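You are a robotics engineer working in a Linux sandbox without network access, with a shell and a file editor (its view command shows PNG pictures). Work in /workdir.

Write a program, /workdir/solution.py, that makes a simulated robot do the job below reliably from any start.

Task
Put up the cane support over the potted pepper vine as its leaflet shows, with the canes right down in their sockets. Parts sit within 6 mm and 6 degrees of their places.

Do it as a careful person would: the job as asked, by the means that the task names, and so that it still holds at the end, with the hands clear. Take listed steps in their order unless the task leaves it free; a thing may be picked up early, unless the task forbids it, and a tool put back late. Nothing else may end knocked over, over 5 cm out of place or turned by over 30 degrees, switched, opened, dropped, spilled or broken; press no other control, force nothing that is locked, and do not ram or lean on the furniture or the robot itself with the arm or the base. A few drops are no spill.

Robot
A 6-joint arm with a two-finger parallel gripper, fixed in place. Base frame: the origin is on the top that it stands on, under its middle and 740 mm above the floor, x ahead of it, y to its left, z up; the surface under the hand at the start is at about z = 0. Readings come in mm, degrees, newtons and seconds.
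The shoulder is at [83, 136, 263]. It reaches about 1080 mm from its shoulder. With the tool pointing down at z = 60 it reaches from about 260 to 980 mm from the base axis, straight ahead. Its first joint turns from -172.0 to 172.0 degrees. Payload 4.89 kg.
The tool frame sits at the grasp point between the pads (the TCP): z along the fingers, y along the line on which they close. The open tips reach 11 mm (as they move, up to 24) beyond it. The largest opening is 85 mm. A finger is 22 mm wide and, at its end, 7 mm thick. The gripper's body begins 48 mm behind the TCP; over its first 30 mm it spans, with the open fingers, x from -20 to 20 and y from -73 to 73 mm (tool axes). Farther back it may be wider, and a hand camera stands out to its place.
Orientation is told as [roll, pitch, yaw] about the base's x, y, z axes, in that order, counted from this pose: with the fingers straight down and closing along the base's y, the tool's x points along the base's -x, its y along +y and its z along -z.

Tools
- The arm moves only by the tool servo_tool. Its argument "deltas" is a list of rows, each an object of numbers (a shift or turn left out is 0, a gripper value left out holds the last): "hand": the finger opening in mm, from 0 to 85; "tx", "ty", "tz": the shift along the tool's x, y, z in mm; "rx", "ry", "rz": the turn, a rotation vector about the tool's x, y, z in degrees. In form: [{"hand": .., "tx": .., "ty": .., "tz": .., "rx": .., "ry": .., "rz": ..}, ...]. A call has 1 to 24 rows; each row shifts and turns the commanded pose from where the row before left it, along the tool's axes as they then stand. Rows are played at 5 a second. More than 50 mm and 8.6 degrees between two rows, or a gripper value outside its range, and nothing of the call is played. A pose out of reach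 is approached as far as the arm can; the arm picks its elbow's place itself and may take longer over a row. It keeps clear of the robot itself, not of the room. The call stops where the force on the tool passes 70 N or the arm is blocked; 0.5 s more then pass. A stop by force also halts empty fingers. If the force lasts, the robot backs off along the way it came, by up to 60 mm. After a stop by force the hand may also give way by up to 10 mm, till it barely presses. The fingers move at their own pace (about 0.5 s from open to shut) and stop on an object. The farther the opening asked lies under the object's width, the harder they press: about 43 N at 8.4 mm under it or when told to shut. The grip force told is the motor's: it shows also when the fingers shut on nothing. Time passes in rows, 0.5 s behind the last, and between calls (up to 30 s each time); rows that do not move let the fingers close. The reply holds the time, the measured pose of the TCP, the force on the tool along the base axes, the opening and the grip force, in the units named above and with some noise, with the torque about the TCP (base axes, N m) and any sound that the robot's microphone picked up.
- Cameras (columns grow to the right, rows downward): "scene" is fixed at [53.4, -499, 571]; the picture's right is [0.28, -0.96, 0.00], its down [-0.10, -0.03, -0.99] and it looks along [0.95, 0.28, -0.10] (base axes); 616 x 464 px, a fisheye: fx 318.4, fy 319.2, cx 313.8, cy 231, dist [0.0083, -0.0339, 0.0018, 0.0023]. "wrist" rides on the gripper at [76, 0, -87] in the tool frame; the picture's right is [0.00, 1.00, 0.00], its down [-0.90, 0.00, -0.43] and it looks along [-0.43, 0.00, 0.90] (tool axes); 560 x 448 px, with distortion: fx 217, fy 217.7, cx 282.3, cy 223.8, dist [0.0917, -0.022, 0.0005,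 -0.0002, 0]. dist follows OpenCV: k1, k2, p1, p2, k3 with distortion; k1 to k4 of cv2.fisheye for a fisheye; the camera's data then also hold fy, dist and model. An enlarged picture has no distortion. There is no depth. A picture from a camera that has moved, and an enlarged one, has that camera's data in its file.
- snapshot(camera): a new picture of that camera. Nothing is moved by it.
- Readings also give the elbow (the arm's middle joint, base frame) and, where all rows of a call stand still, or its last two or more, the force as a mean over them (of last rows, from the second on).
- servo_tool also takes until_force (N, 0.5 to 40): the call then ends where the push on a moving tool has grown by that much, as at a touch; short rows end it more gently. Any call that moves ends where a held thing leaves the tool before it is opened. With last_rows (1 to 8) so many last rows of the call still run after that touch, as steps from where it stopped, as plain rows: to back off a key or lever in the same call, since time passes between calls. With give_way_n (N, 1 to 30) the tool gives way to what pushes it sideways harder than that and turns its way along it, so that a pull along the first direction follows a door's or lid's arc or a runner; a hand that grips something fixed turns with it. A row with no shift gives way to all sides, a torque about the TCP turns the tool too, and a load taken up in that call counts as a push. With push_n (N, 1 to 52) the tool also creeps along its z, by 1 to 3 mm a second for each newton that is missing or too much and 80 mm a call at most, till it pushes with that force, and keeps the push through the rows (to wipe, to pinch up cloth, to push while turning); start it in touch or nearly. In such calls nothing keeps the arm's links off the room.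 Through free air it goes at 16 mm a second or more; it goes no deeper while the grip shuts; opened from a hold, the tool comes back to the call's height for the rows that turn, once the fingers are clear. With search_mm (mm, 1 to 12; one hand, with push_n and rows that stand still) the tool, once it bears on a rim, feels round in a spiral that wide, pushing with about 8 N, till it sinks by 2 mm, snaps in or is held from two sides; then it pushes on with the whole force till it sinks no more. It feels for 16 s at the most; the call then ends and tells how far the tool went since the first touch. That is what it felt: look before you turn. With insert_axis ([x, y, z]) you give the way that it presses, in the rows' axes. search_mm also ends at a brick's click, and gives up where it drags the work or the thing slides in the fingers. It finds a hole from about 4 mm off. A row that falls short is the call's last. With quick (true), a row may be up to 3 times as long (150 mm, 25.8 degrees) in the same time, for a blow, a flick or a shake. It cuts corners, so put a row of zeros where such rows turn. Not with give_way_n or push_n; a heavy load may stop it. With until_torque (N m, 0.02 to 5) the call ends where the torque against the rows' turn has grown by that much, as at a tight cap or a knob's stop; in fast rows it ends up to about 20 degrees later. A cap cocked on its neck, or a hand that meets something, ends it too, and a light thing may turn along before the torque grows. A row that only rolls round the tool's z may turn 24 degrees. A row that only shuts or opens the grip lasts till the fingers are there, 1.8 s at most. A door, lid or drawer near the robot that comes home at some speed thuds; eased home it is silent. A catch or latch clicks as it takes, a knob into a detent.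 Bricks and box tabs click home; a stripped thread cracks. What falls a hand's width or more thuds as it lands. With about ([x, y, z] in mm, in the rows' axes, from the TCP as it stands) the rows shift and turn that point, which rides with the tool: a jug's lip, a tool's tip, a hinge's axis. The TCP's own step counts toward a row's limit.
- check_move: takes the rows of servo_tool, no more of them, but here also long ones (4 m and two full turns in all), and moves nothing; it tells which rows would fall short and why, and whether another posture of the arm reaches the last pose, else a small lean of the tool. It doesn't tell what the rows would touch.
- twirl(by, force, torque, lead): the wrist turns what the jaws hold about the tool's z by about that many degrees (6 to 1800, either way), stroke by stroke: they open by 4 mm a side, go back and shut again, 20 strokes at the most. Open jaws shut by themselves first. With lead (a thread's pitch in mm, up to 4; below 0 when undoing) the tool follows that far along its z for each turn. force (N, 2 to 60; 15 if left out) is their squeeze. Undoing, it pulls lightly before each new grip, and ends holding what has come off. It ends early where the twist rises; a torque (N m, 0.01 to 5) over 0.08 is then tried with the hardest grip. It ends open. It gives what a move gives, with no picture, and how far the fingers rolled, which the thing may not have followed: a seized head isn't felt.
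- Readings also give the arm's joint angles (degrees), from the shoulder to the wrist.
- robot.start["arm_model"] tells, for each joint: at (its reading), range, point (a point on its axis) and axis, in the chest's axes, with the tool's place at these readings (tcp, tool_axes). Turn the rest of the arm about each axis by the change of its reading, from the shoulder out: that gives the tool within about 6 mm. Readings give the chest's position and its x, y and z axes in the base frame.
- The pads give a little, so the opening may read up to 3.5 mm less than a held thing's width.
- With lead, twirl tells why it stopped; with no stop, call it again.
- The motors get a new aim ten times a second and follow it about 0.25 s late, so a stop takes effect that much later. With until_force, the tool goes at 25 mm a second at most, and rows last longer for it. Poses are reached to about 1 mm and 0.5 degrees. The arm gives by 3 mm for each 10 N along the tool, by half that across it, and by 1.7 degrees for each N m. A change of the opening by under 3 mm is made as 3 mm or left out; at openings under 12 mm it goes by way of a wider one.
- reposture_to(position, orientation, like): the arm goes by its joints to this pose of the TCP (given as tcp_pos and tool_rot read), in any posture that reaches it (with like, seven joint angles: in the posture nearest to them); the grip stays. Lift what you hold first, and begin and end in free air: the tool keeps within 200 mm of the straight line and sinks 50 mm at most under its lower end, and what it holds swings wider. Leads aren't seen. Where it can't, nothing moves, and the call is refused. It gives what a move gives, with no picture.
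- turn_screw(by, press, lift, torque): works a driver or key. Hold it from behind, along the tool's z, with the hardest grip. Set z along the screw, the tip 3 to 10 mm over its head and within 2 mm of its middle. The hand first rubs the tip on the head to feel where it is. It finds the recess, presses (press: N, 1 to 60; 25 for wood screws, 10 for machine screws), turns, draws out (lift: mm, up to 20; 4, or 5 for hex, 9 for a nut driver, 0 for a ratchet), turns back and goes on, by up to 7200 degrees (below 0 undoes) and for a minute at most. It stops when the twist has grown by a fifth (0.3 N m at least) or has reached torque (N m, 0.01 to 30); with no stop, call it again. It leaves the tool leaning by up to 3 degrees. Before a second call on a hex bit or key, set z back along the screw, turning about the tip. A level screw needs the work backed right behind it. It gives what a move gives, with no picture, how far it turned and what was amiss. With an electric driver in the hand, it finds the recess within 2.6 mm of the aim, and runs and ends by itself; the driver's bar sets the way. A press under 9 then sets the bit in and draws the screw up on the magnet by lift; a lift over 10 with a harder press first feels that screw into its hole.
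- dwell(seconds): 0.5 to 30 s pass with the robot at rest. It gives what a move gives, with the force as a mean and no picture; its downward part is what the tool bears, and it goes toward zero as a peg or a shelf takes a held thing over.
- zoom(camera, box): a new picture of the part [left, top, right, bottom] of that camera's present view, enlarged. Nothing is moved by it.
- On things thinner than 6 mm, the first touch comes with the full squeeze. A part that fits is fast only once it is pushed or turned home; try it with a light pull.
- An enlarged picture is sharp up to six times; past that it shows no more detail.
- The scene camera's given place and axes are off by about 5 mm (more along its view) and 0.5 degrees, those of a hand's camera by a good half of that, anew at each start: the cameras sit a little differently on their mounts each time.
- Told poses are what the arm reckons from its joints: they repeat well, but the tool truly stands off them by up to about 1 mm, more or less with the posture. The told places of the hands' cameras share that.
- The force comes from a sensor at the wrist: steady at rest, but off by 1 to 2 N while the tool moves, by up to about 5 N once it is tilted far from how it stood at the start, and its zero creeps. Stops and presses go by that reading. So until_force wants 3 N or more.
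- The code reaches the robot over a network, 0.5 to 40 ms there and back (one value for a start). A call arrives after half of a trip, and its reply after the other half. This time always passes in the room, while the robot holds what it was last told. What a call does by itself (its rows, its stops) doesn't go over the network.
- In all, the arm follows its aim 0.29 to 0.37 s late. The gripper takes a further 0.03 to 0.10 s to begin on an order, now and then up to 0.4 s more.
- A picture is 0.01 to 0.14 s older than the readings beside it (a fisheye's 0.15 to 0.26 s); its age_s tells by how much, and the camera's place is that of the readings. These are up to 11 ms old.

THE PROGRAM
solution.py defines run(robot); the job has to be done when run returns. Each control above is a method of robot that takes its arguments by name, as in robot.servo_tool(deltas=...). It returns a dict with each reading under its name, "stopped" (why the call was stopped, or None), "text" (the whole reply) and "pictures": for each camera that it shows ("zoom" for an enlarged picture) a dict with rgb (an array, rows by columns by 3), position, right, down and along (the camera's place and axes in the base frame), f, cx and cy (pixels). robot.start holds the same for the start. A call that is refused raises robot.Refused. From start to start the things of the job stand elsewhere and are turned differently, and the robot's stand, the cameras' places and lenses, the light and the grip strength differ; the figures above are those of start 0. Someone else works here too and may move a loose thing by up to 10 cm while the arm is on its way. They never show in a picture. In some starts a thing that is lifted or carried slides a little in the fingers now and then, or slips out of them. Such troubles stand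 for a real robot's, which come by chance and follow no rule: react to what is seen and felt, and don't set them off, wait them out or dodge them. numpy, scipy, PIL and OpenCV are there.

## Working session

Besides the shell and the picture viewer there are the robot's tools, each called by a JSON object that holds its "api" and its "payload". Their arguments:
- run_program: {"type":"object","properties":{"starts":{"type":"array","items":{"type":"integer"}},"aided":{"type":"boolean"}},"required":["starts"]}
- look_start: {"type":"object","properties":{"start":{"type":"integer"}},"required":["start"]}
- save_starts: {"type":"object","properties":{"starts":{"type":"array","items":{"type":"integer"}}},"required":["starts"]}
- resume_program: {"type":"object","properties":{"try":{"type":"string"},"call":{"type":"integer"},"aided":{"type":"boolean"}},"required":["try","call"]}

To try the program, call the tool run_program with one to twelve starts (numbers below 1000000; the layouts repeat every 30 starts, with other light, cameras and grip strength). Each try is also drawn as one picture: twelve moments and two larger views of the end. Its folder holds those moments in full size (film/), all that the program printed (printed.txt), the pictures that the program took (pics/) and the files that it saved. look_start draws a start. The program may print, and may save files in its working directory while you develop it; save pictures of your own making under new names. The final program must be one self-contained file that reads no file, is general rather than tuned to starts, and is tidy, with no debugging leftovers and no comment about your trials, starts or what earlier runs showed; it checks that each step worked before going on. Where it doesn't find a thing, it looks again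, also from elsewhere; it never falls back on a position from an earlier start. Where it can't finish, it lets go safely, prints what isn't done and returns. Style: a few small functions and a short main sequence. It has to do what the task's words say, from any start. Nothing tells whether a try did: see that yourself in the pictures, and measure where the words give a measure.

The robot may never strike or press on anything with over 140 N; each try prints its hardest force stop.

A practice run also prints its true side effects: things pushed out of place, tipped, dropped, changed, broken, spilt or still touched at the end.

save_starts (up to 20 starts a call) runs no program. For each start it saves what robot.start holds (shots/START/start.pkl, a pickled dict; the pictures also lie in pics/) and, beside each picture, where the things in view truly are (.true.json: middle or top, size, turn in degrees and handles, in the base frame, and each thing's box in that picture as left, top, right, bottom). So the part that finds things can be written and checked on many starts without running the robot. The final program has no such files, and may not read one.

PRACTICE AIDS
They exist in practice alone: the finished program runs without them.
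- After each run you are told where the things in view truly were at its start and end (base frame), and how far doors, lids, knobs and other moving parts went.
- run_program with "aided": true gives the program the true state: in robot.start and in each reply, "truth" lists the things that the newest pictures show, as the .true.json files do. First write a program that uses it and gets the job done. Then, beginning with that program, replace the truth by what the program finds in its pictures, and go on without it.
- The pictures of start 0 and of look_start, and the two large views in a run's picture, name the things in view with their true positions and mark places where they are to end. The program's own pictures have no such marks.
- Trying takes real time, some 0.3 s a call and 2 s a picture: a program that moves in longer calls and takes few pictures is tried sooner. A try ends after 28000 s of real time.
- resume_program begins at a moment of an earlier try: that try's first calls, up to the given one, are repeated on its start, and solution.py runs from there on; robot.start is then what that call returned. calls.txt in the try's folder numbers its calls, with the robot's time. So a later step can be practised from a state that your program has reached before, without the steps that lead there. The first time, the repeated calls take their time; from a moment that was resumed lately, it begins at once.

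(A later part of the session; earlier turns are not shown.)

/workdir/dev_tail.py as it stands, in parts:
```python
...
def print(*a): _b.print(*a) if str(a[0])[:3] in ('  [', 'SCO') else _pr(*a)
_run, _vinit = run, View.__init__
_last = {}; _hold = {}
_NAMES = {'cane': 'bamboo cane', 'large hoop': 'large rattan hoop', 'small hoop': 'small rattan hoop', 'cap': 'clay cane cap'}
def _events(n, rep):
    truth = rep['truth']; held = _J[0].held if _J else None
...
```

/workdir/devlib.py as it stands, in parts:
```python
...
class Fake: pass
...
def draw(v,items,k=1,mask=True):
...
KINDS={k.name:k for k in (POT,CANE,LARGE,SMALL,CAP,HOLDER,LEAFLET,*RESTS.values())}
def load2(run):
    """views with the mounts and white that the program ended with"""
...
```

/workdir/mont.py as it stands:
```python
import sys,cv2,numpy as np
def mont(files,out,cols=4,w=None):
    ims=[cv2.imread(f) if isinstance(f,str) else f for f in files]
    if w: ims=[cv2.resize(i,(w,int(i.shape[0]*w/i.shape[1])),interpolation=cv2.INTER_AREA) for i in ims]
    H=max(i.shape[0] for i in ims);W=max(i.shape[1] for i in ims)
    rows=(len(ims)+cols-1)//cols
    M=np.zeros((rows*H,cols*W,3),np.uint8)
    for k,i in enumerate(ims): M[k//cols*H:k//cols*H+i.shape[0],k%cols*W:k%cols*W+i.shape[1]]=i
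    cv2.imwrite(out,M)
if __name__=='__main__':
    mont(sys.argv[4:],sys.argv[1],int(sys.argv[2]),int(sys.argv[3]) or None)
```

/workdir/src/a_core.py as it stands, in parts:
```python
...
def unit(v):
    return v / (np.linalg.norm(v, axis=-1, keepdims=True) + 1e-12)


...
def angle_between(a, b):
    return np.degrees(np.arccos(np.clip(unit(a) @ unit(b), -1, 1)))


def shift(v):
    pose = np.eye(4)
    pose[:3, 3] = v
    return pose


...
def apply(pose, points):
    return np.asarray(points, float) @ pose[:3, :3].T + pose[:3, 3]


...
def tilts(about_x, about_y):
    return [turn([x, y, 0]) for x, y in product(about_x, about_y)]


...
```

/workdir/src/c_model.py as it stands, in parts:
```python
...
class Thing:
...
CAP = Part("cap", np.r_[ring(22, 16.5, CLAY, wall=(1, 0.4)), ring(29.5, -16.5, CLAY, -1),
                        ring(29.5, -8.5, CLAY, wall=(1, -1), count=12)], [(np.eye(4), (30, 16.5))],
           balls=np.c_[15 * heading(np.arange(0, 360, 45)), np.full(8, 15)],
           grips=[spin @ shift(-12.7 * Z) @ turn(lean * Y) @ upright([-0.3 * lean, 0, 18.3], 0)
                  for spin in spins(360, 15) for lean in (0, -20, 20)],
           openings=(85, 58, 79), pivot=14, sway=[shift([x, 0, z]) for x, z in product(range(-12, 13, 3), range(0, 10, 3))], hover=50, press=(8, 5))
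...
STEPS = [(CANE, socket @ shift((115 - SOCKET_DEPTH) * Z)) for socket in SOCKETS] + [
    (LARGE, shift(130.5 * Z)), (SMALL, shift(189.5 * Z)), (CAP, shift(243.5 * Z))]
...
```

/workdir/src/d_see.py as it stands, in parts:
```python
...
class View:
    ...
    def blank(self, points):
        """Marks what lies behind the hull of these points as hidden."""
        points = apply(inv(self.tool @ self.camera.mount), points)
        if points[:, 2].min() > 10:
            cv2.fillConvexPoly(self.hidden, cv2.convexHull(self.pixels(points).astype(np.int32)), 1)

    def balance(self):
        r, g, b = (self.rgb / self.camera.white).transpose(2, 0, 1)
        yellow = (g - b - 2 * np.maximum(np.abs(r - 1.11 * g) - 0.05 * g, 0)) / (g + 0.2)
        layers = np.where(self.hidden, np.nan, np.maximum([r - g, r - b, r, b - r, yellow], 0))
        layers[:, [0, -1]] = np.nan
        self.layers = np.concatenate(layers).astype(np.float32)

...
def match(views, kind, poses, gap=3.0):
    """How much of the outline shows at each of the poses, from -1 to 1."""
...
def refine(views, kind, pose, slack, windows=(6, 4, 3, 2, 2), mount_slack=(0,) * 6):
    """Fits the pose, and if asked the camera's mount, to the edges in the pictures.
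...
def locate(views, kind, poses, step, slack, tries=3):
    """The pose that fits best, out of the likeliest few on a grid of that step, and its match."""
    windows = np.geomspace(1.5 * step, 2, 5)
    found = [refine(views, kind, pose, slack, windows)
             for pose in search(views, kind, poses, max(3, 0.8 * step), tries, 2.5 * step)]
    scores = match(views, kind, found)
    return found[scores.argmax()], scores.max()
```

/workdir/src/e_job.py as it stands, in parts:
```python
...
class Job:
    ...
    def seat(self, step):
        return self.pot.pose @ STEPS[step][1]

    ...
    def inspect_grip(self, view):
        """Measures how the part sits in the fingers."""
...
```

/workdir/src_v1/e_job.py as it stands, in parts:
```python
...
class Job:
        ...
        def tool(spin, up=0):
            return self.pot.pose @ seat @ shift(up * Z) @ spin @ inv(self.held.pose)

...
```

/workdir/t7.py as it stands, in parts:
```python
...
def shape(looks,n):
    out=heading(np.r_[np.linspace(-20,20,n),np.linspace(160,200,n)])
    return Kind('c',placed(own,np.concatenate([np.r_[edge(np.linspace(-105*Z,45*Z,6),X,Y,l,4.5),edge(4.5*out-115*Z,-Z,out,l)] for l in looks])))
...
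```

```bash
cd /workdir && cat dev_tail.py devlib.py ed.py sv.py lg.py t11.py exp3.py; ls; ls runs 2>/dev/null | tail -5
```

```text
# ======================= development hooks
import pickle as _pk, traceback as _tb, sys as _sys
_S = []; _L = []; _C = []; _SP = []
import builtins as _b
def _pr(*a): _b.print('  [%d]' % _SP[0].n, *a)
def print(*a): _b.print(*a) if str(a[0])[:3] in ('  [', 'SCO') else _pr(*a)
_run, _vinit = run, View.__init__
_last = {}; _hold = {}
_NAMES = {'cane': 'bamboo cane', 'large hoop': 'large rattan hoop', 'small hoop': 'small rattan hoop', 'cap': 'clay cane cap'}
def _events(n, rep):
    truth = rep['truth']; held = _J[0].held if _J else None
    _L.append((n, rep['t'], rep['tcp_pos'], rep['tool_rot'], rep['width'], rep['ft_force'], truth, held and held.kind.name))
    if held:
        tool = shift(rep['tcp_pos']) @ turn(Rotation.from_euler('xyz', rep['tool_rot'], degrees=True).as_rotvec(degrees=True)) @ DOWN
        c = [(apply(inv(tool), t['centre']), t) for t in truth if t['name'] == _NAMES[held.kind.name]]
        if c:
            p, t = min(c, key=lambda x: np.linalg.norm(x[0] - held.pose[:3, 3]))
            q = _hold.setdefault('p', p if np.linalg.norm(p - held.pose[:3, 3]) < 9 and 'hoop' in held.kind.name else held.pose[:3, 3])
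            if np.linalg.norm(p - q) > 4.5 and rep['width'] < held.kind.openings[1] + 4: print('  [%d] INHAND' % n, held.kind.name, q.round(0), '->', p.round(0), 'z', t['centre'][2], 'tilt', t['tilt'], 'w', rep['width']); _hold['p'] = p
    else: _hold.clear()
    for t in truth:
        if 'bamboo' in t['name']: continue
        c = np.array(t['centre']); o = _last.get(t['name'])
        h = held and _NAMES[held.kind.name] == t['name']
        if o is not None and np.linalg.norm(c - o[0]) > 5 and not h and not o[2]: print('  [%d] EVENT' % n, t['name'], o[0], '->', c, 'yaw', o[1], t['yaw'], 'tilt', t['tilt'])
        _last[t['name']] = (c, t['yaw'], bool(h))
def _score(truth):
    pot = [t for t in truth if t['name'] == 'pepper vine pot']
    if not pot: return print('SCORE no pot')
    c = np.array(pot[0]['centre']); out = []; ok = 0
    for t in truth:
        d = np.array(t['centre']) - c; r = np.hypot(*d[:2]); z = t['centre'][2]
        want = {'bamboo cane': (37.5, 142, 12), 'large rattan hoop': (0, 131, 0), 'small rattan hoop': (0, 190, 0), 'clay cane cap': (0, 244, 0)}.get(t['name'])
        if want:
            good = np.hypot(r - want[0], z - want[1]) < 5 and abs(t['tilt'] - want[2]) <= 5; ok += good
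            if not good or 'hoop' in t['name']: out.append('%s r%.0f z%.0f t%.0f' % (t['name'][:6], r, z, t['tilt']))
    print('SCORE', ok, out)
class _Spy:
    def __init__(s, r): s._r = r; s.start = r.start; s.Refused = r.Refused; s.truth = None; s.n = 0
    def __getattr__(s, k):
        f = getattr(s._r, k)
        def g(**kw):
            rep = f(**kw); s.n += 1
            if 'truth' in rep:
                s.truth = rep['truth']
                for t in s.truth:
                    if 'cap' not in t['name'] and t['tilt'] > 90: t['tilt'] = 180 - t['tilt']
            if 'truth' in rep and 't' in rep: _events(s.n, rep)
            st = rep.get('stopped') or rep.get('out of reach, approached as far as the arm can')
            if st and not ('until_force' in kw and 'as much as was asked' in str(st)): _pr('STOP', str(st)[:70], rep['tcp_pos'], rep['width'])
            if k == 'check_move' and 'would fall short' in rep: _pr('CHECK', str(rep['would fall short'])[-130:]) if len(_C) < 2 else 0; _C.append(1)
            return rep
        return g
def _init(self, camera, picture):
    _vinit(self, camera, picture)
    fr = _sys._getframe(2); tag = fr.f_code.co_name
    if tag.startswith('<'): tag = fr.f_back.f_code.co_name
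    j = _J[0]
    _S.append(dict(tag=tag, pic=picture, pose=camera.arm.pose.copy(), width=camera.arm.width, truth=camera.arm.robot.truth, call=camera.arm.robot.n,
                   mount=camera.mount.copy(), white=camera.white, held=None if not j.held else (j.held.kind.name, j.held.pose.copy()),
                   things=[(t.kind.name, t.pose.copy()) for t in j.things], fitted=[(STEPS[k][0].name, STEPS[k][1]) for k in j.fitted], grasp=j.grasp))
View.__init__ = _init
_J = []; _jinit = Job.__init__
def _ji(self, robot): _J.append(self); _jinit(self, robot)
Job.__init__ = _ji
_ig, _rv = Job.inspect_grip, Job.review
def _tr(name, near):
    c = [t for t in _SP[0].truth or [] if t['name'] == _NAMES[name]]
    return min(c, key=lambda t: np.linalg.norm(t['centre'] - near)) if c else None
def _ig2(self, views):
    _ig(self, views); p = self.arm.pose @ self.held.pose; t = _tr(self.held.kind.name, p[:3, 3])
    if t:
        e = (p[:3, 3] - t['centre']) @ self.arm.pose[:3, :3]; dt = angle_between(p[:3, 2], Z) - t['tilt']
        if np.linalg.norm(e) > 4.5 or abs(dt) > 3 or self.note < .4: _pr('GRIPFIT', self.held.kind.name, 'err', e.round(0), 'tilt err %.0f' % dt, 'match %.2f' % self.note)
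def _rv2(self):
    del self.seen[:]; _rv(self)
    for step, p, score in self.seen:
        t = _tr(STEPS[step][0].name, p[:3, 3])
        if t:
            e = p[:3, 3] - t['centre']; tilt = angle_between(p[:3, 2], Z); _R.append((step, e, tilt, t['tilt'], score, t['centre'][2]))
            if step not in self.fitted and score > .3 or .3 < score < .55 or score > .3 and step > 2 and (np.linalg.norm(e) > 2.5 or abs(tilt - t['tilt']) > 2): _pr('REVIEW', step, 'err', e.round(0), 'tilt %.1f true %d' % (tilt, t['tilt']), 'z', t['centre'][2], 'match %.2f' % score)
_R = []; Job.inspect_grip, Job.review = _ig2, _rv2
def run(robot):
    np.set_printoptions(precision=1, suppress=True)
    spy = _Spy(robot); _SP.append(spy)
    try: _run(spy)
    except Trouble as e: print('  [%d] TROUBLE' % spy.n, e)
    except Exception: print(_tb.format_exc()[-600:])
    if spy.truth: _score(spy.truth)
    _S.insert(0, dict(tag='start', pic=robot.start['pictures']['wrist'], pose=Arm(robot).pose, width=85, truth=robot.start.get('truth'), call=0))
    _pk.dump(_S, open('shots.pkl', 'wb')); _pk.dump(_L, open('log.pkl', 'wb')); _pk.dump(_R, open('rev.pkl', 'wb'))
import pickle,glob,time,importlib,sys
exec(''.join(open(f).read() for f in sorted(glob.glob('/workdir/src/*.py'))))
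from mont import mont
class Fake: pass
def load(path):
    S=pickle.load(open(path,'rb'))
    arm=Fake(); arm.robot=Fake(); arm.robot.start={'pictures':{'wrist':S[0]['pic']}}; arm.pose=S[0]['pose']
    cam=Camera(arm); V=[]
    for s in S:
        arm.pose,arm.width=s['pose'],s['width']; v=View(cam,s['pic']); v.tag=s['tag']; v.truth=s.get('truth') or []; v.pic=s['pic']; V.append(v)
    return cam,V
def tru(V,name):
    out={}
    for v in V:
        for t in v.truth:
            if name in t['name']: out[tuple(np.round(np.array(t['centre'])/8))]=t
    return list(out.values())
def draw(v,items,k=1,mask=True):
    im=np.nan_to_num(v.rgb)[...,::-1].copy()
    if mask: im[v.hidden>0]=im[v.hidden>0]*.7+[50,0,0]
    im=cv2.resize(np.clip(im,0,255).astype(np.uint8),None,fx=k,fy=k,interpolation=cv2.INTER_CUBIC)
    for kind,pose in items:
        if kind.outline is None: continue
        p,o,sh=v.silhouette(kind.outline,pose[None])
        for u,w in (v.pixels(p[0][sh[0]])+.5)*k-.5:
            if abs(u)+abs(w)<5000: cv2.circle(im,(int(round(u)),int(round(w))),1,(255,255,0),-1)
    return im
def fmt(P): return str(np.round(P[:3,3],1).tolist())+' yaw %.1f tilt %.1f'%(bearing(P[:3,0]),angle_between(P[:3,2],Z))
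KINDS={k.name:k for k in (POT,CANE,LARGE,SMALL,CAP,HOLDER,LEAFLET,*RESTS.values())}
def load2(run):
    """views with the mounts and white that the program ended with"""
    path=glob.glob(f'/workdir/runs/{run}*')[0]+'/shots.pkl'
    S=pickle.load(open(path,'rb'))
    arm=Fake(); arm.robot=Fake(); arm.robot.start={'pictures':{'wrist':S[0]['pic']}}; arm.pose=S[0]['pose']
    cam=Camera(arm); cam.mount0=cam.mount; cam.mount=S[-1]['mount']; cam.white=S[-1]['white']; V=[]
    for s in S:
        arm.pose,arm.width=s['pose'],s['width']; v=View(cam,s['pic']); v.tag=s['tag']; v.truth=s.get('truth') or []; v.s=s; V.append(v)
    return cam,V
def beliefs(v):
    s=v.s; it=[(KINDS[n],p) for n,p in s.get('things',[]) if n in KINDS]
    if s.get('held'): it.append((KINDS[s['held'][0]],s['pose']@s['held'][1]))
    if it: it+=[(KINDS[n],it[0][1]@p) for n,p in s.get('fitted',[])]
    return it
m,d,j,b,a='src/c_model.py','src/d_see.py','src/e_job.py','src/b_arm.py','src/a_core.py'
def sub(f,x,y):
    s=open(f).read(); assert s.count(x)==1,(f,x,s.count(x)); open(f,'w').write(s.replace(x,y))
def span(f,x,y,new):
    """replace from the start of x up to (not including) y"""
    s=open(f).read(); assert s.count(x)==1,(f,x,s.count(x)); i=s.index(x); k=s.index(y,i+len(x)) if y else len(s); open(f,'w').write(s[:i]+new+s[k:])
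from devlib import *
cam,V=load2(sys.argv[1])
if len(sys.argv)==2: print([(i,v.tag,v.s['call']) for i,v in enumerate(V)]); sys.exit()
idx=[int(i) for i in sys.argv[2].split(',')]; w=int(sys.argv[3]) if len(sys.argv)>3 else 560
ims=[]
for i in idx:
    im=draw(V[i],beliefs(V[i]) if len(sys.argv)<5 else [],w/560,mask=len(sys.argv)<5); cv2.putText(im,f'{i} {V[i].tag} c{V[i].s["call"]}',(5,18),0,.6,(0,255,255),2); ims.append(im)
mont(ims,'pics/m1.png',min(len(ims),1500//w),w)
import pickle,glob,sys,numpy as np
from scipy.spatial.transform import Rotation as R
L=pickle.load(open(glob.glob(f'runs/{sys.argv[1]}*')[0]+'/log.pkl','rb'))
name=sys.argv[2]; a,b=int(sys.argv[3]),int(sys.argv[4])
D=np.diag([-1,1,-1])
for n,t,p,r,w,f,tr,h in L:
    if a<=n<=b:
        M=R.from_euler('xyz',r,degrees=True).as_matrix()@D
        c=[x for x in tr if name in x['name'] and 'rest' not in x['name'] and 'holder' not in x['name']]
        c=sorted(c,key=lambda x:np.linalg.norm(np.array(x['centre'])-p))[:1]
        print(n,t,np.round(p).astype(int),'lean %.0f'%np.degrees(np.arccos(-M[2,2])),'w',w,'F',np.round(f,1),[(np.round((np.array(x['centre'])-p)@M,1).tolist(),x['centre'][2],x['tilt']) for x in c])
from devlib import *
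np.set_printoptions(precision=1,suppress=True,linewidth=170)
from multiprocessing import Pool
NM={'large hoop':'large rattan hoop','small hoop':'small rattan hoop'}
def one(r):
    cam,V=load2(r); out=[]
    for i,v in enumerate(V[:-1]):
        h=v.s.get('held')
        if h and h[0] in NM and v.tag=='carry' and V[i+1].tag!='carry' and V[i+1].tag=='look_round':
            job=Job.__new__(Job); job.arm=Fake(); job.arm.pose=v.tool; job.held=Thing(KINDS[h[0]],h[1]); job.grasp=v.s['grasp']; job.inspect_grip(v)
            t=[t for t in v.truth if t['name']==NM[h[0]]][0]; p=[t for t in v.truth if t['name']=='pepper vine pot'][0]
            out_=unit((v.tool[:3,3]-t['centre'])*[1,1,0]); B=np.c_[out_,np.cross(Z,out_),Z]
            est=v.tool@job.held.pose; nom=v.tool@v.s['grasp']
            k=i
            while V[k].tag!='get_ready': k-=1
            while V[k].tag!='look_round': k-=1
            pot0=V[k+1].s['things'][0][1]; pot1=V[i+1].s['things'][0][1]
            f=[t for t in V[i+1].truth if t['name']==NM[h[0]]][0]
            out.append((h[0][0],r[-3:],(est[:3,3]-t['centre'])@B,(nom[:3,3]-t['centre'])@B,((pot0[:3,3]-p['centre'])@B)[:2],((pot1[:3,3]-p['centre'])@B)[:2],angle_between(est[:3,2],Z),t['tilt'],f['tilt'],job.note))
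    return out
runs=[x.split('/')[1] for x in sorted(glob.glob('runs/03[89]*'))]
R=sum(Pool(4).map(one,runs),[])
for k in 'ls':
    for o in R:
        if o[0]==k and (k=='l' or o[8]>1): print(*o[:6],'%.1f'%o[6],o[7],'->',o[8],'%.2f'%o[9])
    for c,nm in ((2,'est'),(3,'nom'),(4,'pot review'),(5,'pot hover')):
        A=np.array([o[c] for o in R if o[0]==k]); print(nm,A.mean(0),A.std(0))


_events = lambda n, rep: None
def _run(robot):
    job = Job(robot)
    for _ in range(2):
        try: job.get_bearings(); break
        except Trouble: pass
    arm = job.arm
    for kind in (LARGE, CANE, CAP, SMALL):
        try:
            part = job.find(kind); job.pick(part, 60); out = []
            def state():
                t = _tr(kind.name, (arm.pose @ job.held.pose)[:3, 3]); return apply(inv(arm.pose), t['centre']), t['tilt']
            p0, t0 = state(); low = arm.aim; a = arm.robot.dwell(seconds=.5)['t']; out.append('w%.1f t%d %s' % (arm.width, t0, p0.round(0)))
            for n in range(90):
                if n % 30 >= 24: arm.read(arm.robot.dwell(seconds=2)); st = arm.width < 3
                else: st = arm.play([shift(220 * (1 - n % 2) * Z) @ low])
                p, t = state()
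                if st or np.linalg.norm(p - p0) > 2.5: out.append('n%d %s t%d w%.1f' % (n, (p - p0).round(0), t, arm.width)); p0 = p
                if st: break
            _b.print(kind.name, '%.0fs' % (arm.robot.dwell(seconds=.5)['t'] - a), ' | '.join(out))
            if st: job.held = None; arm.grip(85); arm.move(arm.raised(arm.aim, CLEAR))
            else: job.inspect_grip(job.camera.look()); job.put_down(job.origin); job.things.append(part)
        except Trouble as e: _b.print('T', e); break
_score = lambda t: None
_pr = lambda *a: None
ch_t.py
core_t.py
dev_survey.py
dev_tail.py
devlib.py
ed.py
exp1.py
exp2.py
exp3.py
fitlib.py
gv.py
lean.py
lg.py
lib0.py
meas1.py
meas2.py
mk.sh
mk_rel.sh
mont.py
ortho_t.py
pics
runs
sh.py
shots
solution.py
src
src_v1
src_v2
start0
sv.py
t1.py
t10.py
t11.py
t12.py
t13.py
t2.py
t3.py
t4.py
t5.py
t6.py
t7.py
t8.py
t9.py
tr.py
043_start216
044_start205
044_start212
044_start216
044_start217
```

{"api": "run_program", "payload": {"starts": [218], "aided": true}}

```text
start 218: the program ran to its end; ended at 408 s after 288 calls; force stops 0; side effects: none; picture: runs/045_start218/film.png
truly, at the start (base frame, mm): pepper vine pot middle [371.0, -359.0, 84.0], turned -174.0 degrees; bamboo cane middle [670.0, -384.0, 120.0], turned 173.0 degrees; bamboo cane middle [662.0, -448.0, 120.0], turned 173.0 degrees; bamboo cane middle [654.0, -513.0, 120.0], turned 173.0 degrees; large rattan hoop middle [154.0, -296.0, 16.0], turned 173.0 degrees; small rattan hoop middle [550.0, -486.0, 16.0], turned -165.0 degrees; clay cane cap middle [392.0, -198.0, 17.0], turned 29.0 degrees; large hoop rest middle [154.0, -296.0, 6.0], turned 173.0 degrees; pepper vine support leaflet middle [87.0, -575.0, 133.0],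 turned 180.0 degrees; small hoop rest middle [550.0, -486.0, 6.0], turned -165.0 degrees
truly, at the end (base frame, mm): pepper vine pot middle [371.0, -359.0, 84.0], turned -174.0 degrees; bamboo cane middle [401.0, -337.0, 142.0], turned -41.0 degrees; bamboo cane middle [338.0, -344.0, 142.0], turned 80.0 degrees; bamboo cane middle [375.0, -396.0, 142.0], turned 62.0 degrees; large rattan hoop middle [371.0, -359.0, 131.0], turned 119.0 degrees; small rattan hoop middle [371.0, -359.0, 189.0], turned -159.0 degrees; clay cane cap middle [372.0, -359.0, 244.0], turned 16.0 degrees
  [288] The cane support is up.
SCORE 6 ['large  r0 z131 t1', 'small  r0 z189 t1']
```

```bash
cd /workdir && ls runs | grep -E "03[89]"; python sv.py 039_start215; python sv.py 038_start201
```

```text
038_start200
038_start201
038_start202
038_start203
038_start204
038_start205
039_start206
039_start207
039_start208
039_start209
039_start210
039_start211
039_start212
039_start213
039_start214
039_start215
039_start216
039_start217
[(0, 'start', 0), (1, 'look_round', 5), (2, 'look_round', 9), (3, 'look_round', 13), (4, 'look_round', 17), (5, 'look_round', 21), (6, 'look_round', 25), (7, 'look_round', 29), (8, 'get_ready', 34), (9, 'get_ready', 37), (10, 'pick', 41), (11, 'carry', 49), (12, 'carry', 52), (13, 'look_round', 63), (14, 'look_round', 68), (15, 'look_round', 73), (16, 'get_ready', 78), (17, 'get_ready', 81), (18, 'pick', 85), (19, 'carry', 92), (20, 'carry', 95), (21, 'look_round', 106), (22, 'look_round', 111), (23, 'look_round', 116), (24, 'get_ready', 121), (25, 'get_ready', 124), (26, 'pick', 128), (27, 'carry', 136), (28, 'carry', 139), (29, 'look_round', 150), (30, 'look_round', 155), (31, 'look_round', 160), (32, 'get_ready', 165), (33, 'get_ready', 168), (34, 'pick',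 172), (35, 'carry', 179), (36, 'carry', 182), (37, 'look_round', 193), (38, 'look_round', 198), (39, 'look_round', 203), (40, 'get_ready', 208), (41, 'get_ready', 211), (42, 'pick', 215), (43, 'carry', 222), (44, 'carry', 225), (45, 'carry', 228), (46, 'look_round', 238), (47, 'look_round', 243), (48, 'look_round', 248), (49, 'get_ready', 253), (50, 'get_ready', 256), (51, 'pick', 260), (52, 'carry', 267), (53, 'carry', 270), (54, 'look_round', 280), (55, 'look_round', 285), (56, 'look_round', 290)]
[(0, 'start', 0), (1, 'look_round', 5), (2, 'look_round', 9), (3, 'look_round', 13), (4, 'look_round', 17), (5, 'look_round', 21), (6, 'look_round', 25), (7, 'look_round', 29), (8, 'get_ready', 34), (9, 'get_ready', 37), (10, 'pick', 41), (11, 'carry', 48), (12, 'carry', 51), (13, 'look_round', 62), (14, 'look_round', 66), (15, 'look_round', 70), (16, 'get_ready', 75), (17, 'get_ready', 78), (18, 'pick', 82), (19, 'carry', 91), (20, 'carry', 94), (21, 'look_round', 105), (22, 'look_round', 109), (23, 'look_round', 113), (24, 'get_ready', 118), (25, 'get_ready', 121), (26, 'pick', 125), (27, 'carry', 132), (28, 'carry', 135), (29, 'look_round', 146), (30, 'look_round', 150), (31, 'look_round', 154), (32, 'get_ready', 159), (33, 'get_ready', 162), (34, 'pick', 166), (35, 'carry', 173), (36, 'carry', 176), (37, 'look_round', 187), (38, 'look_round', 191), (39, 'look_round', 195), (40, 'get_ready', 200), (41, 'get_ready', 203), (42, 'pick', 207), (43, 'carry', 214), (44, 'carry', 217), (45, 'carry', 220), (46, 'look_round', 230), (47, 'look_round', 234), (48, 'look_round', 238), (49, 'look_round', 245), (50, 'look_round', 249), (51, 'look_round', 253), (52, 'look_round', 257), (53, 'look_round', 261), (54, 'look_round', 265), (55, 'get_ready', 271), (56, 'get_ready', 274), (57,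 'pick', 278), (58, 'fit', 283), (59, 'look_round', 293), (60, 'look_round', 297), (61, 'look_round', 301), (62, 'get_ready', 306), (63, 'get_ready', 309), (64, 'pick', 313), (65, 'carry', 320), (66, 'carry', 323), (67, 'look_round', 333), (68, 'look_round', 337), (69, 'look_round', 341)]
```

```bash
cd /workdir && cat > t14.py <<'E'
from devlib import *
ims=[]
for r,idx in (('038_start201',(43,44,45)),('039_start215',(43,44,45))):
    cam,V=load2(r)
    for i in idx:
        v=V[i]; ims.append(draw(v,[],1,mask=False))
mont(ims,'pics/m1.png',3,500)
E
python t14.py
```

```text
(no output)
```

View /workdir/pics/m1.png

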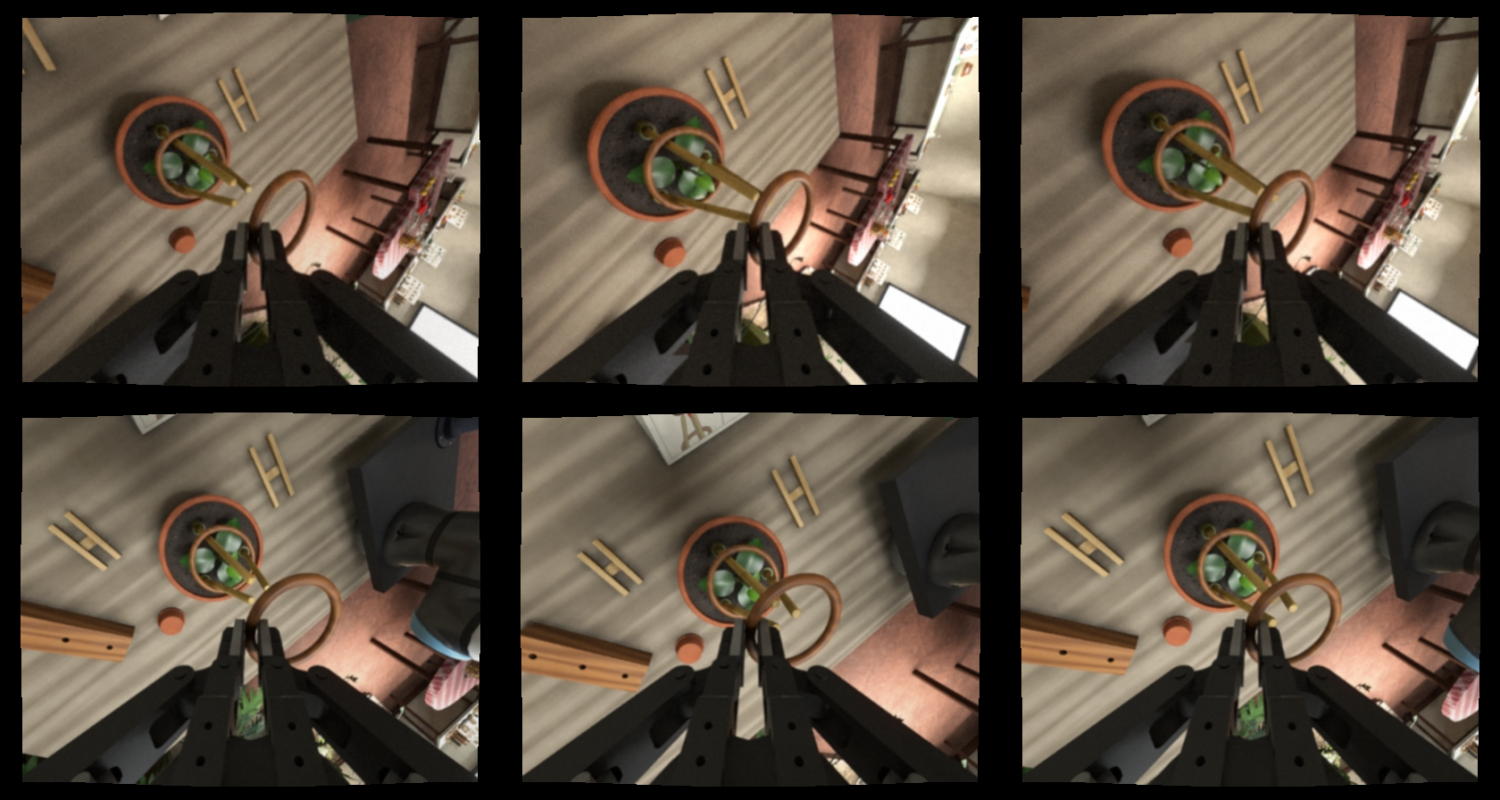

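```bash
cd /workdir && cat > t14.py <<'E'
from devlib import *
ims=[]
for r,idx in (('038_start201',(44,)),('039_start215',(43,)),('039_start206',(35,))):
    cam,V=load2(r)
    for i in idx:
        v=V[i]; c=np.nan_to_num(v.rgb/cam.white)[110:330,200:420]; r_,g,b=c.transpose(2,0,1)
        print(cam.white)
        L=[np.nan_to_num(v.rgb)[110:330,200:420,::-1],(r_-g)*400,(r_-b)/(r_+.15)*400,(g-b)/(g+.15)*600, np.minimum((r_-g)/(r_+.1),1.3*(g-b)/(g+.1))*700]
        for l in L:
            l=np.clip(l,0,255).astype(np.uint8); ims.append(l if l.ndim==3 else cv2.cvtColor(l,cv2.COLOR_GRAY2BGR))
mont(ims,'pics/m1.png',5,300)
E
python t14.py
```

```text
[129.7035  110.13615  90.53583]
[137.19165 122.92424 103.40133]
[109.60398  95.10519  75.77898]
```

View /workdir/pics/m1.png

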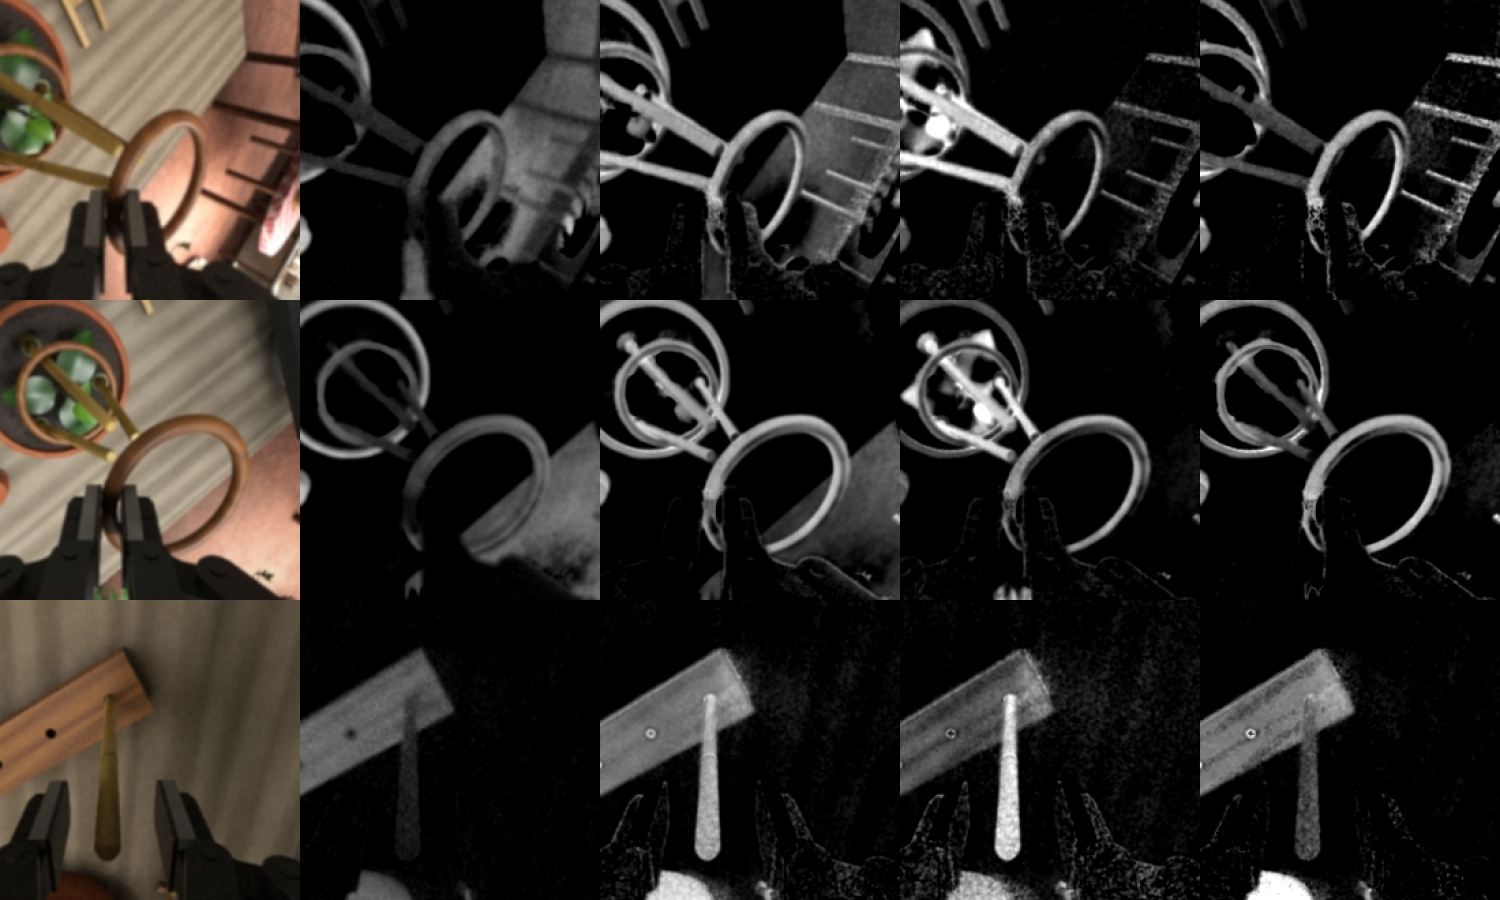

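```bash
cd /workdir && cat > t15.py <<'E'
from devlib import *
import copy
np.set_printoptions(precision=2,suppress=True,linewidth=170)
from multiprocessing import Pool
NM={'large hoop':'large rattan hoop','small hoop':'small rattan hoop'}
LAY={'rg':(lambda r,g,b:r-g,.08),
 'sat':(lambda r,g,b:(r-b)/(r+.15),.12),
 'min':(lambda r,g,b:np.minimum((r-g)/(r+.1),1.3*(g-b)/(g+.1)),.08),
 'min2':(lambda r,g,b:np.minimum((r-g),2*(g-b))/(r+.3),.06),
 'min3':(lambda r,g,b:np.minimum((r-g),2*(g-b)),.08),
 'mix':(lambda r,g,b:np.minimum(2*(r-g),r-b)/(r+.2),.12),
 }
def setlayer(v,f):
    H=v.hidden.shape[0]; r,g,b=(v.rgb/v.camera.white).transpose(2,0,1)
    l=np.where(v.hidden,np.nan,np.maximum(f(r,g,b),0)); l[[0,-1]]=np.nan; v.layers[:H]=l
def kindof(n,least):
    k=copy.copy(KINDS[n]); k.outline=k.outline.copy(); k.outline[:,3,2]=least; k.outline[:,3,1]=0; return k
def one(r):
    cam,V=load2(r); out=[]
    for i,v in enumerate(V[:-1]):
        h=v.s.get('held')
        if h and h[0] in NM and v.tag in('carry','fit') and v.s['width']>6:
            t=[t for t in v.truth if t['name']==NM[h[0]]]
            if not t: continue
            t=t[0]; out_=unit((v.tool[:3,3]-t['centre'])*[1,1,0]); B=np.c_[out_,np.cross(Z,out_),Z]; row={}
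            for nm,(f,least) in LAY.items():
                setlayer(v,f)
                job=Job.__new__(Job); job.arm=Fake(); job.arm.pose=v.tool; job.held=Thing(kindof(h[0],least),h[1]); job.grasp=v.s['grasp']; job.inspect_grip(v)
                est=v.tool@job.held.pose
                row[nm]=np.r_[(est[:3,3]-t['centre'])@B,angle_between(est[:3,2],Z)-t['tilt'],job.note]
            out.append((r,i,h[0],t['tilt'],row))
    return out
if __name__=='__main__':
  runs=[x.split('/')[1] for x in sorted(glob.glob('runs/03[89]*')+glob.glob('runs/045*'))]
  R=sum(Pool(4).map(one,runs),[]); print(len(R))
  for nm in LAY:
    A=np.array([o[4][nm] for o in R]); print(nm,'med',np.median(A,0),'std',A.std(0),'bad',[(o[0][-3:],o[1],round(o[4][nm][3])) for o in R if abs(o[4][nm][3])>3 or np.linalg.norm(o[4][nm][:3])>3],'minmatch',np.sort(A[:,4])[:4])
E
python t15.py
```

```text
74
rg med [-0.28  0.1   0.5  -0.38  0.95] std [ 0.53  0.88  0.63 28.9   0.11] bad [('201', 44, 3), ('201', 45, -6), ('205', 52, -177), ('205', 53, -180), ('215', 43, 8)] minmatch [0.48 0.55 0.6  0.62]
sat med [-0.27  0.13  0.5  -0.23  0.89] std [ 0.49  0.8   0.52 28.86  0.09] bad [('205', 52, -177), ('205', 53, -179)] minmatch [0.56 0.68 0.69 0.7 ]
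min med [-0.26  0.06  0.42 -0.24  0.91] std [ 0.5   0.82  0.62 28.83  0.08] bad [('205', 52, -177), ('205', 53, -179)] minmatch [0.62 0.64 0.73 0.73]
min2 med [-0.25  0.11  0.48 -0.16  0.94] std [ 0.5   0.79  0.59 28.84  0.08] bad [('205', 52, -177), ('205', 53, -179)] minmatch [0.64 0.64 0.72 0.77]
min3 med [-0.27  0.16  0.36 -0.15  0.95] std [ 0.5   0.75  0.64 28.89  0.08] bad [('205', 52, -177), ('205', 53, -180)] minmatch [0.63 0.67 0.74 0.74]
mix med [-0.26  0.12  0.47 -0.23  0.94] std [ 0.49  0.8   0.53 28.85  0.09] bad [('205', 52, -177), ('205', 53, -179)] minmatch [0.63 0.63 0.73 0.75]
```

```bash
cd /workdir && cat > t16.py <<'E'
from t15 import *
def two(r):
    cam,V=load2(r); out=[]; i=0
    while i<len(V):
        v=V[i]
        grp=[]
        while i<len(V) and V[i].tag=='look_round' and abs(V[i].tool[2,3]-331)<3: grp.append(V[i]); i+=1
        if not grp: i+=1; continue
        if len(grp)<2: continue
        pot=grp[0].s['things'][0][1]
        pt=[t for w in grp for t in w.truth if t['name']=='pepper vine pot'][0]
        cap=[t for w in grp for t in w.truth if t['name']=='clay cane cap' and t['centre'][2]>200]
        for w in grp*bool(cap):
            w.blank(apply(pot@STEPS[5][1],1.08*CAP.outline[:,0])); w.balance()
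        for step in (3,4):
            n=STEPS[step][0].name
            t=[t for w in grp for t in w.truth if t['name']==NM[n]]
            if not t or t[0]['centre'][2]<120: continue
            t=t[0]; row={}; seat=pot@STEPS[step][1]
            for nm,(f,least) in LAY.items():
                for w in grp: setlayer(w,f)
                poses=[seat@shift(z*Z)@lean for z in range(0,60,3) for lean in tilts(*[range(-24,25,6)]*2)]
                est,sc=locate(grp,kindof(n,least),poses,3,(4,4,4,4,4,0))
                row[nm]=np.r_[est[:3,3]-t['centre'],angle_between(est[:3,2],Z)-min(t['tilt'],180-t['tilt']),sc]
            out.append((r,i,n,t['tilt'],row))
    return out
def three(r):
    cam,V=load2(r); out=[]
    for i,v in enumerate(V):
        if v.tag!='get_ready': continue
        for n,p in v.s['things']:
            if n in NM and np.linalg.norm(p[:3,3]-v.tool[:3,3])<150:
                t=[t for t in v.truth if t['name']==NM[n]]
                if not t or abs(t[0]['centre'][2]-16)>1: continue
                row={}
                for nm,(f,least) in LAY.items():
                    setlayer(v,f); k=kindof(n,least); est=refine([v],k,p,(5,5,0,0,0,0),(5,3,2,2))
                    row[nm]=np.r_[est[:3,3]-t[0]['centre'],0,match([v],k,est)[0]]
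                out.append((r,i,n,0,row))
    return out
runs=[x.split('/')[1] for x in sorted(glob.glob('runs/03[89]*')+glob.glob('runs/045*'))]
for f in (one,two,three):
  R=sum(Pool(4).map(f,runs),[]); R=[o for o in R if o[3]<100 or f is two]; print(f.__name__,len(R))
  for nm in LAY:
    A=np.array([o[4][nm] for o in R]); print(nm,'med',np.median(A,0),'std',A.std(0),'bad',[(o[0][-3:],o[1],round(o[4][nm][3])) for o in R if abs(o[4][nm][3])>2.5 or np.linalg.norm(o[4][nm][:3])>3][:5],'minmatch',np.sort(A[:,4])[:4])
E
time python t16.py
```

```text
one 72
rg med [-0.28  0.1   0.51 -0.33  0.95] std [0.54 0.89 0.6  1.38 0.12] bad [('201', 44, 3), ('201', 45, -6), ('215', 43, 8)] minmatch [0.48 0.55 0.6  0.62]
sat med [-0.27  0.18  0.52 -0.17  0.89] std [0.49 0.81 0.49 0.68 0.09] bad [] minmatch [0.56 0.68 0.69 0.7 ]
min med [-0.26  0.12  0.46 -0.23  0.91] std [0.5  0.83 0.59 0.69 0.08] bad [] minmatch [0.62 0.64 0.73 0.73]
min2 med [-0.25  0.14  0.51 -0.13  0.93] std [0.51 0.8  0.56 0.67 0.08] bad [] minmatch [0.64 0.64 0.72 0.77]
min3 med [-0.27  0.18  0.4  -0.14  0.95] std [0.5  0.75 0.61 0.56 0.08] bad [] minmatch [0.63 0.67 0.74 0.74]
mix med [-0.26  0.12  0.51 -0.23  0.94] std [0.5  0.81 0.49 0.66 0.09] bad [] minmatch [0.63 0.63 0.73 0.75]
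two 102
rg med [-0.12  0.15  0.12 -0.14  0.7 ] std [0.39 0.52 0.51 0.77 0.09] bad [('201', 49, 3), ('213', 56, 3)] minmatch [0.6  0.61 0.62 0.62]
sat med [-0.12  0.09  0.45 -0.08  0.51] std [0.57 0.51 1.66 3.38 0.05] bad [('200', 56, 23), ('206', 78, 19), ('211', 56, 4), ('213', 56, 7), ('214', 56, 16)] minmatch [0.36 0.37 0.38 0.42]
min med [-0.05  0.04  0.11 -0.18  0.71] std [0.38 0.46 0.41 0.51 0.04] bad [('216', 56, 3)] minmatch [0.63 0.64 0.64 0.64]
min2 med [-0.05  0.07  0.11 -0.15  0.74] std [0.4  0.47 0.43 0.55 0.05] bad [] minmatch [0.66 0.66 0.66 0.66]
min3 med [-0.08  0.09  0.1  -0.17  0.76] std [0.41 0.49 0.46 0.57 0.06] bad [] minmatch [0.66 0.67 0.67 0.68]
mix med [-0.1   0.08  0.22 -0.16  0.7 ] std [0.39 0.47 0.4  0.4  0.05] bad [] minmatch [0.63 0.63 0.64 0.65]
three 45
rg med [-0.41  0.5  -0.5   0.    1.  ] std [1.   0.93 0.36 0.   0.19] bad [('212', 54, 0), ('212', 74, 0), ('212', 94, 0), ('212', 114, 0), ('212', 134, 0)] minmatch [0.47 0.47 0.47 0.47]
sat med [-0.11  0.53 -0.5   0.    0.92] std [0.67 0.68 0.36 0.   0.12] bad [] minmatch [0.63 0.63 0.63 0.63]
min med [-0.33  0.36 -0.5   0.    0.97] std [0.71 0.66 0.36 0.   0.14] bad [] minmatch [0.57 0.58 0.59 0.59]
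min2 med [-0.41  0.54 -0.5   0.    0.98] std [0.69 0.74 0.36 0.   0.14] bad [] minmatch [0.57 0.58 0.58 0.59]
min3 med [-0.4   0.52 -0.5   0.    0.99] std [0.98 0.89 0.36 0.   0.19] bad [('212', 54, 0), ('212', 74, 0), ('212', 94, 0), ('212', 114, 0), ('212', 134, 0)] minmatch [0.43 0.47 0.47 0.47]
mix med [-0.02  0.51 -0.5   0.    0.97] std [0.66 0.66 0.36 0.   0.13] bad [] minmatch [0.62 0.62 0.63 0.64]
real	1m14.334s
user	2m9.514s
sys	0m11.564s
```

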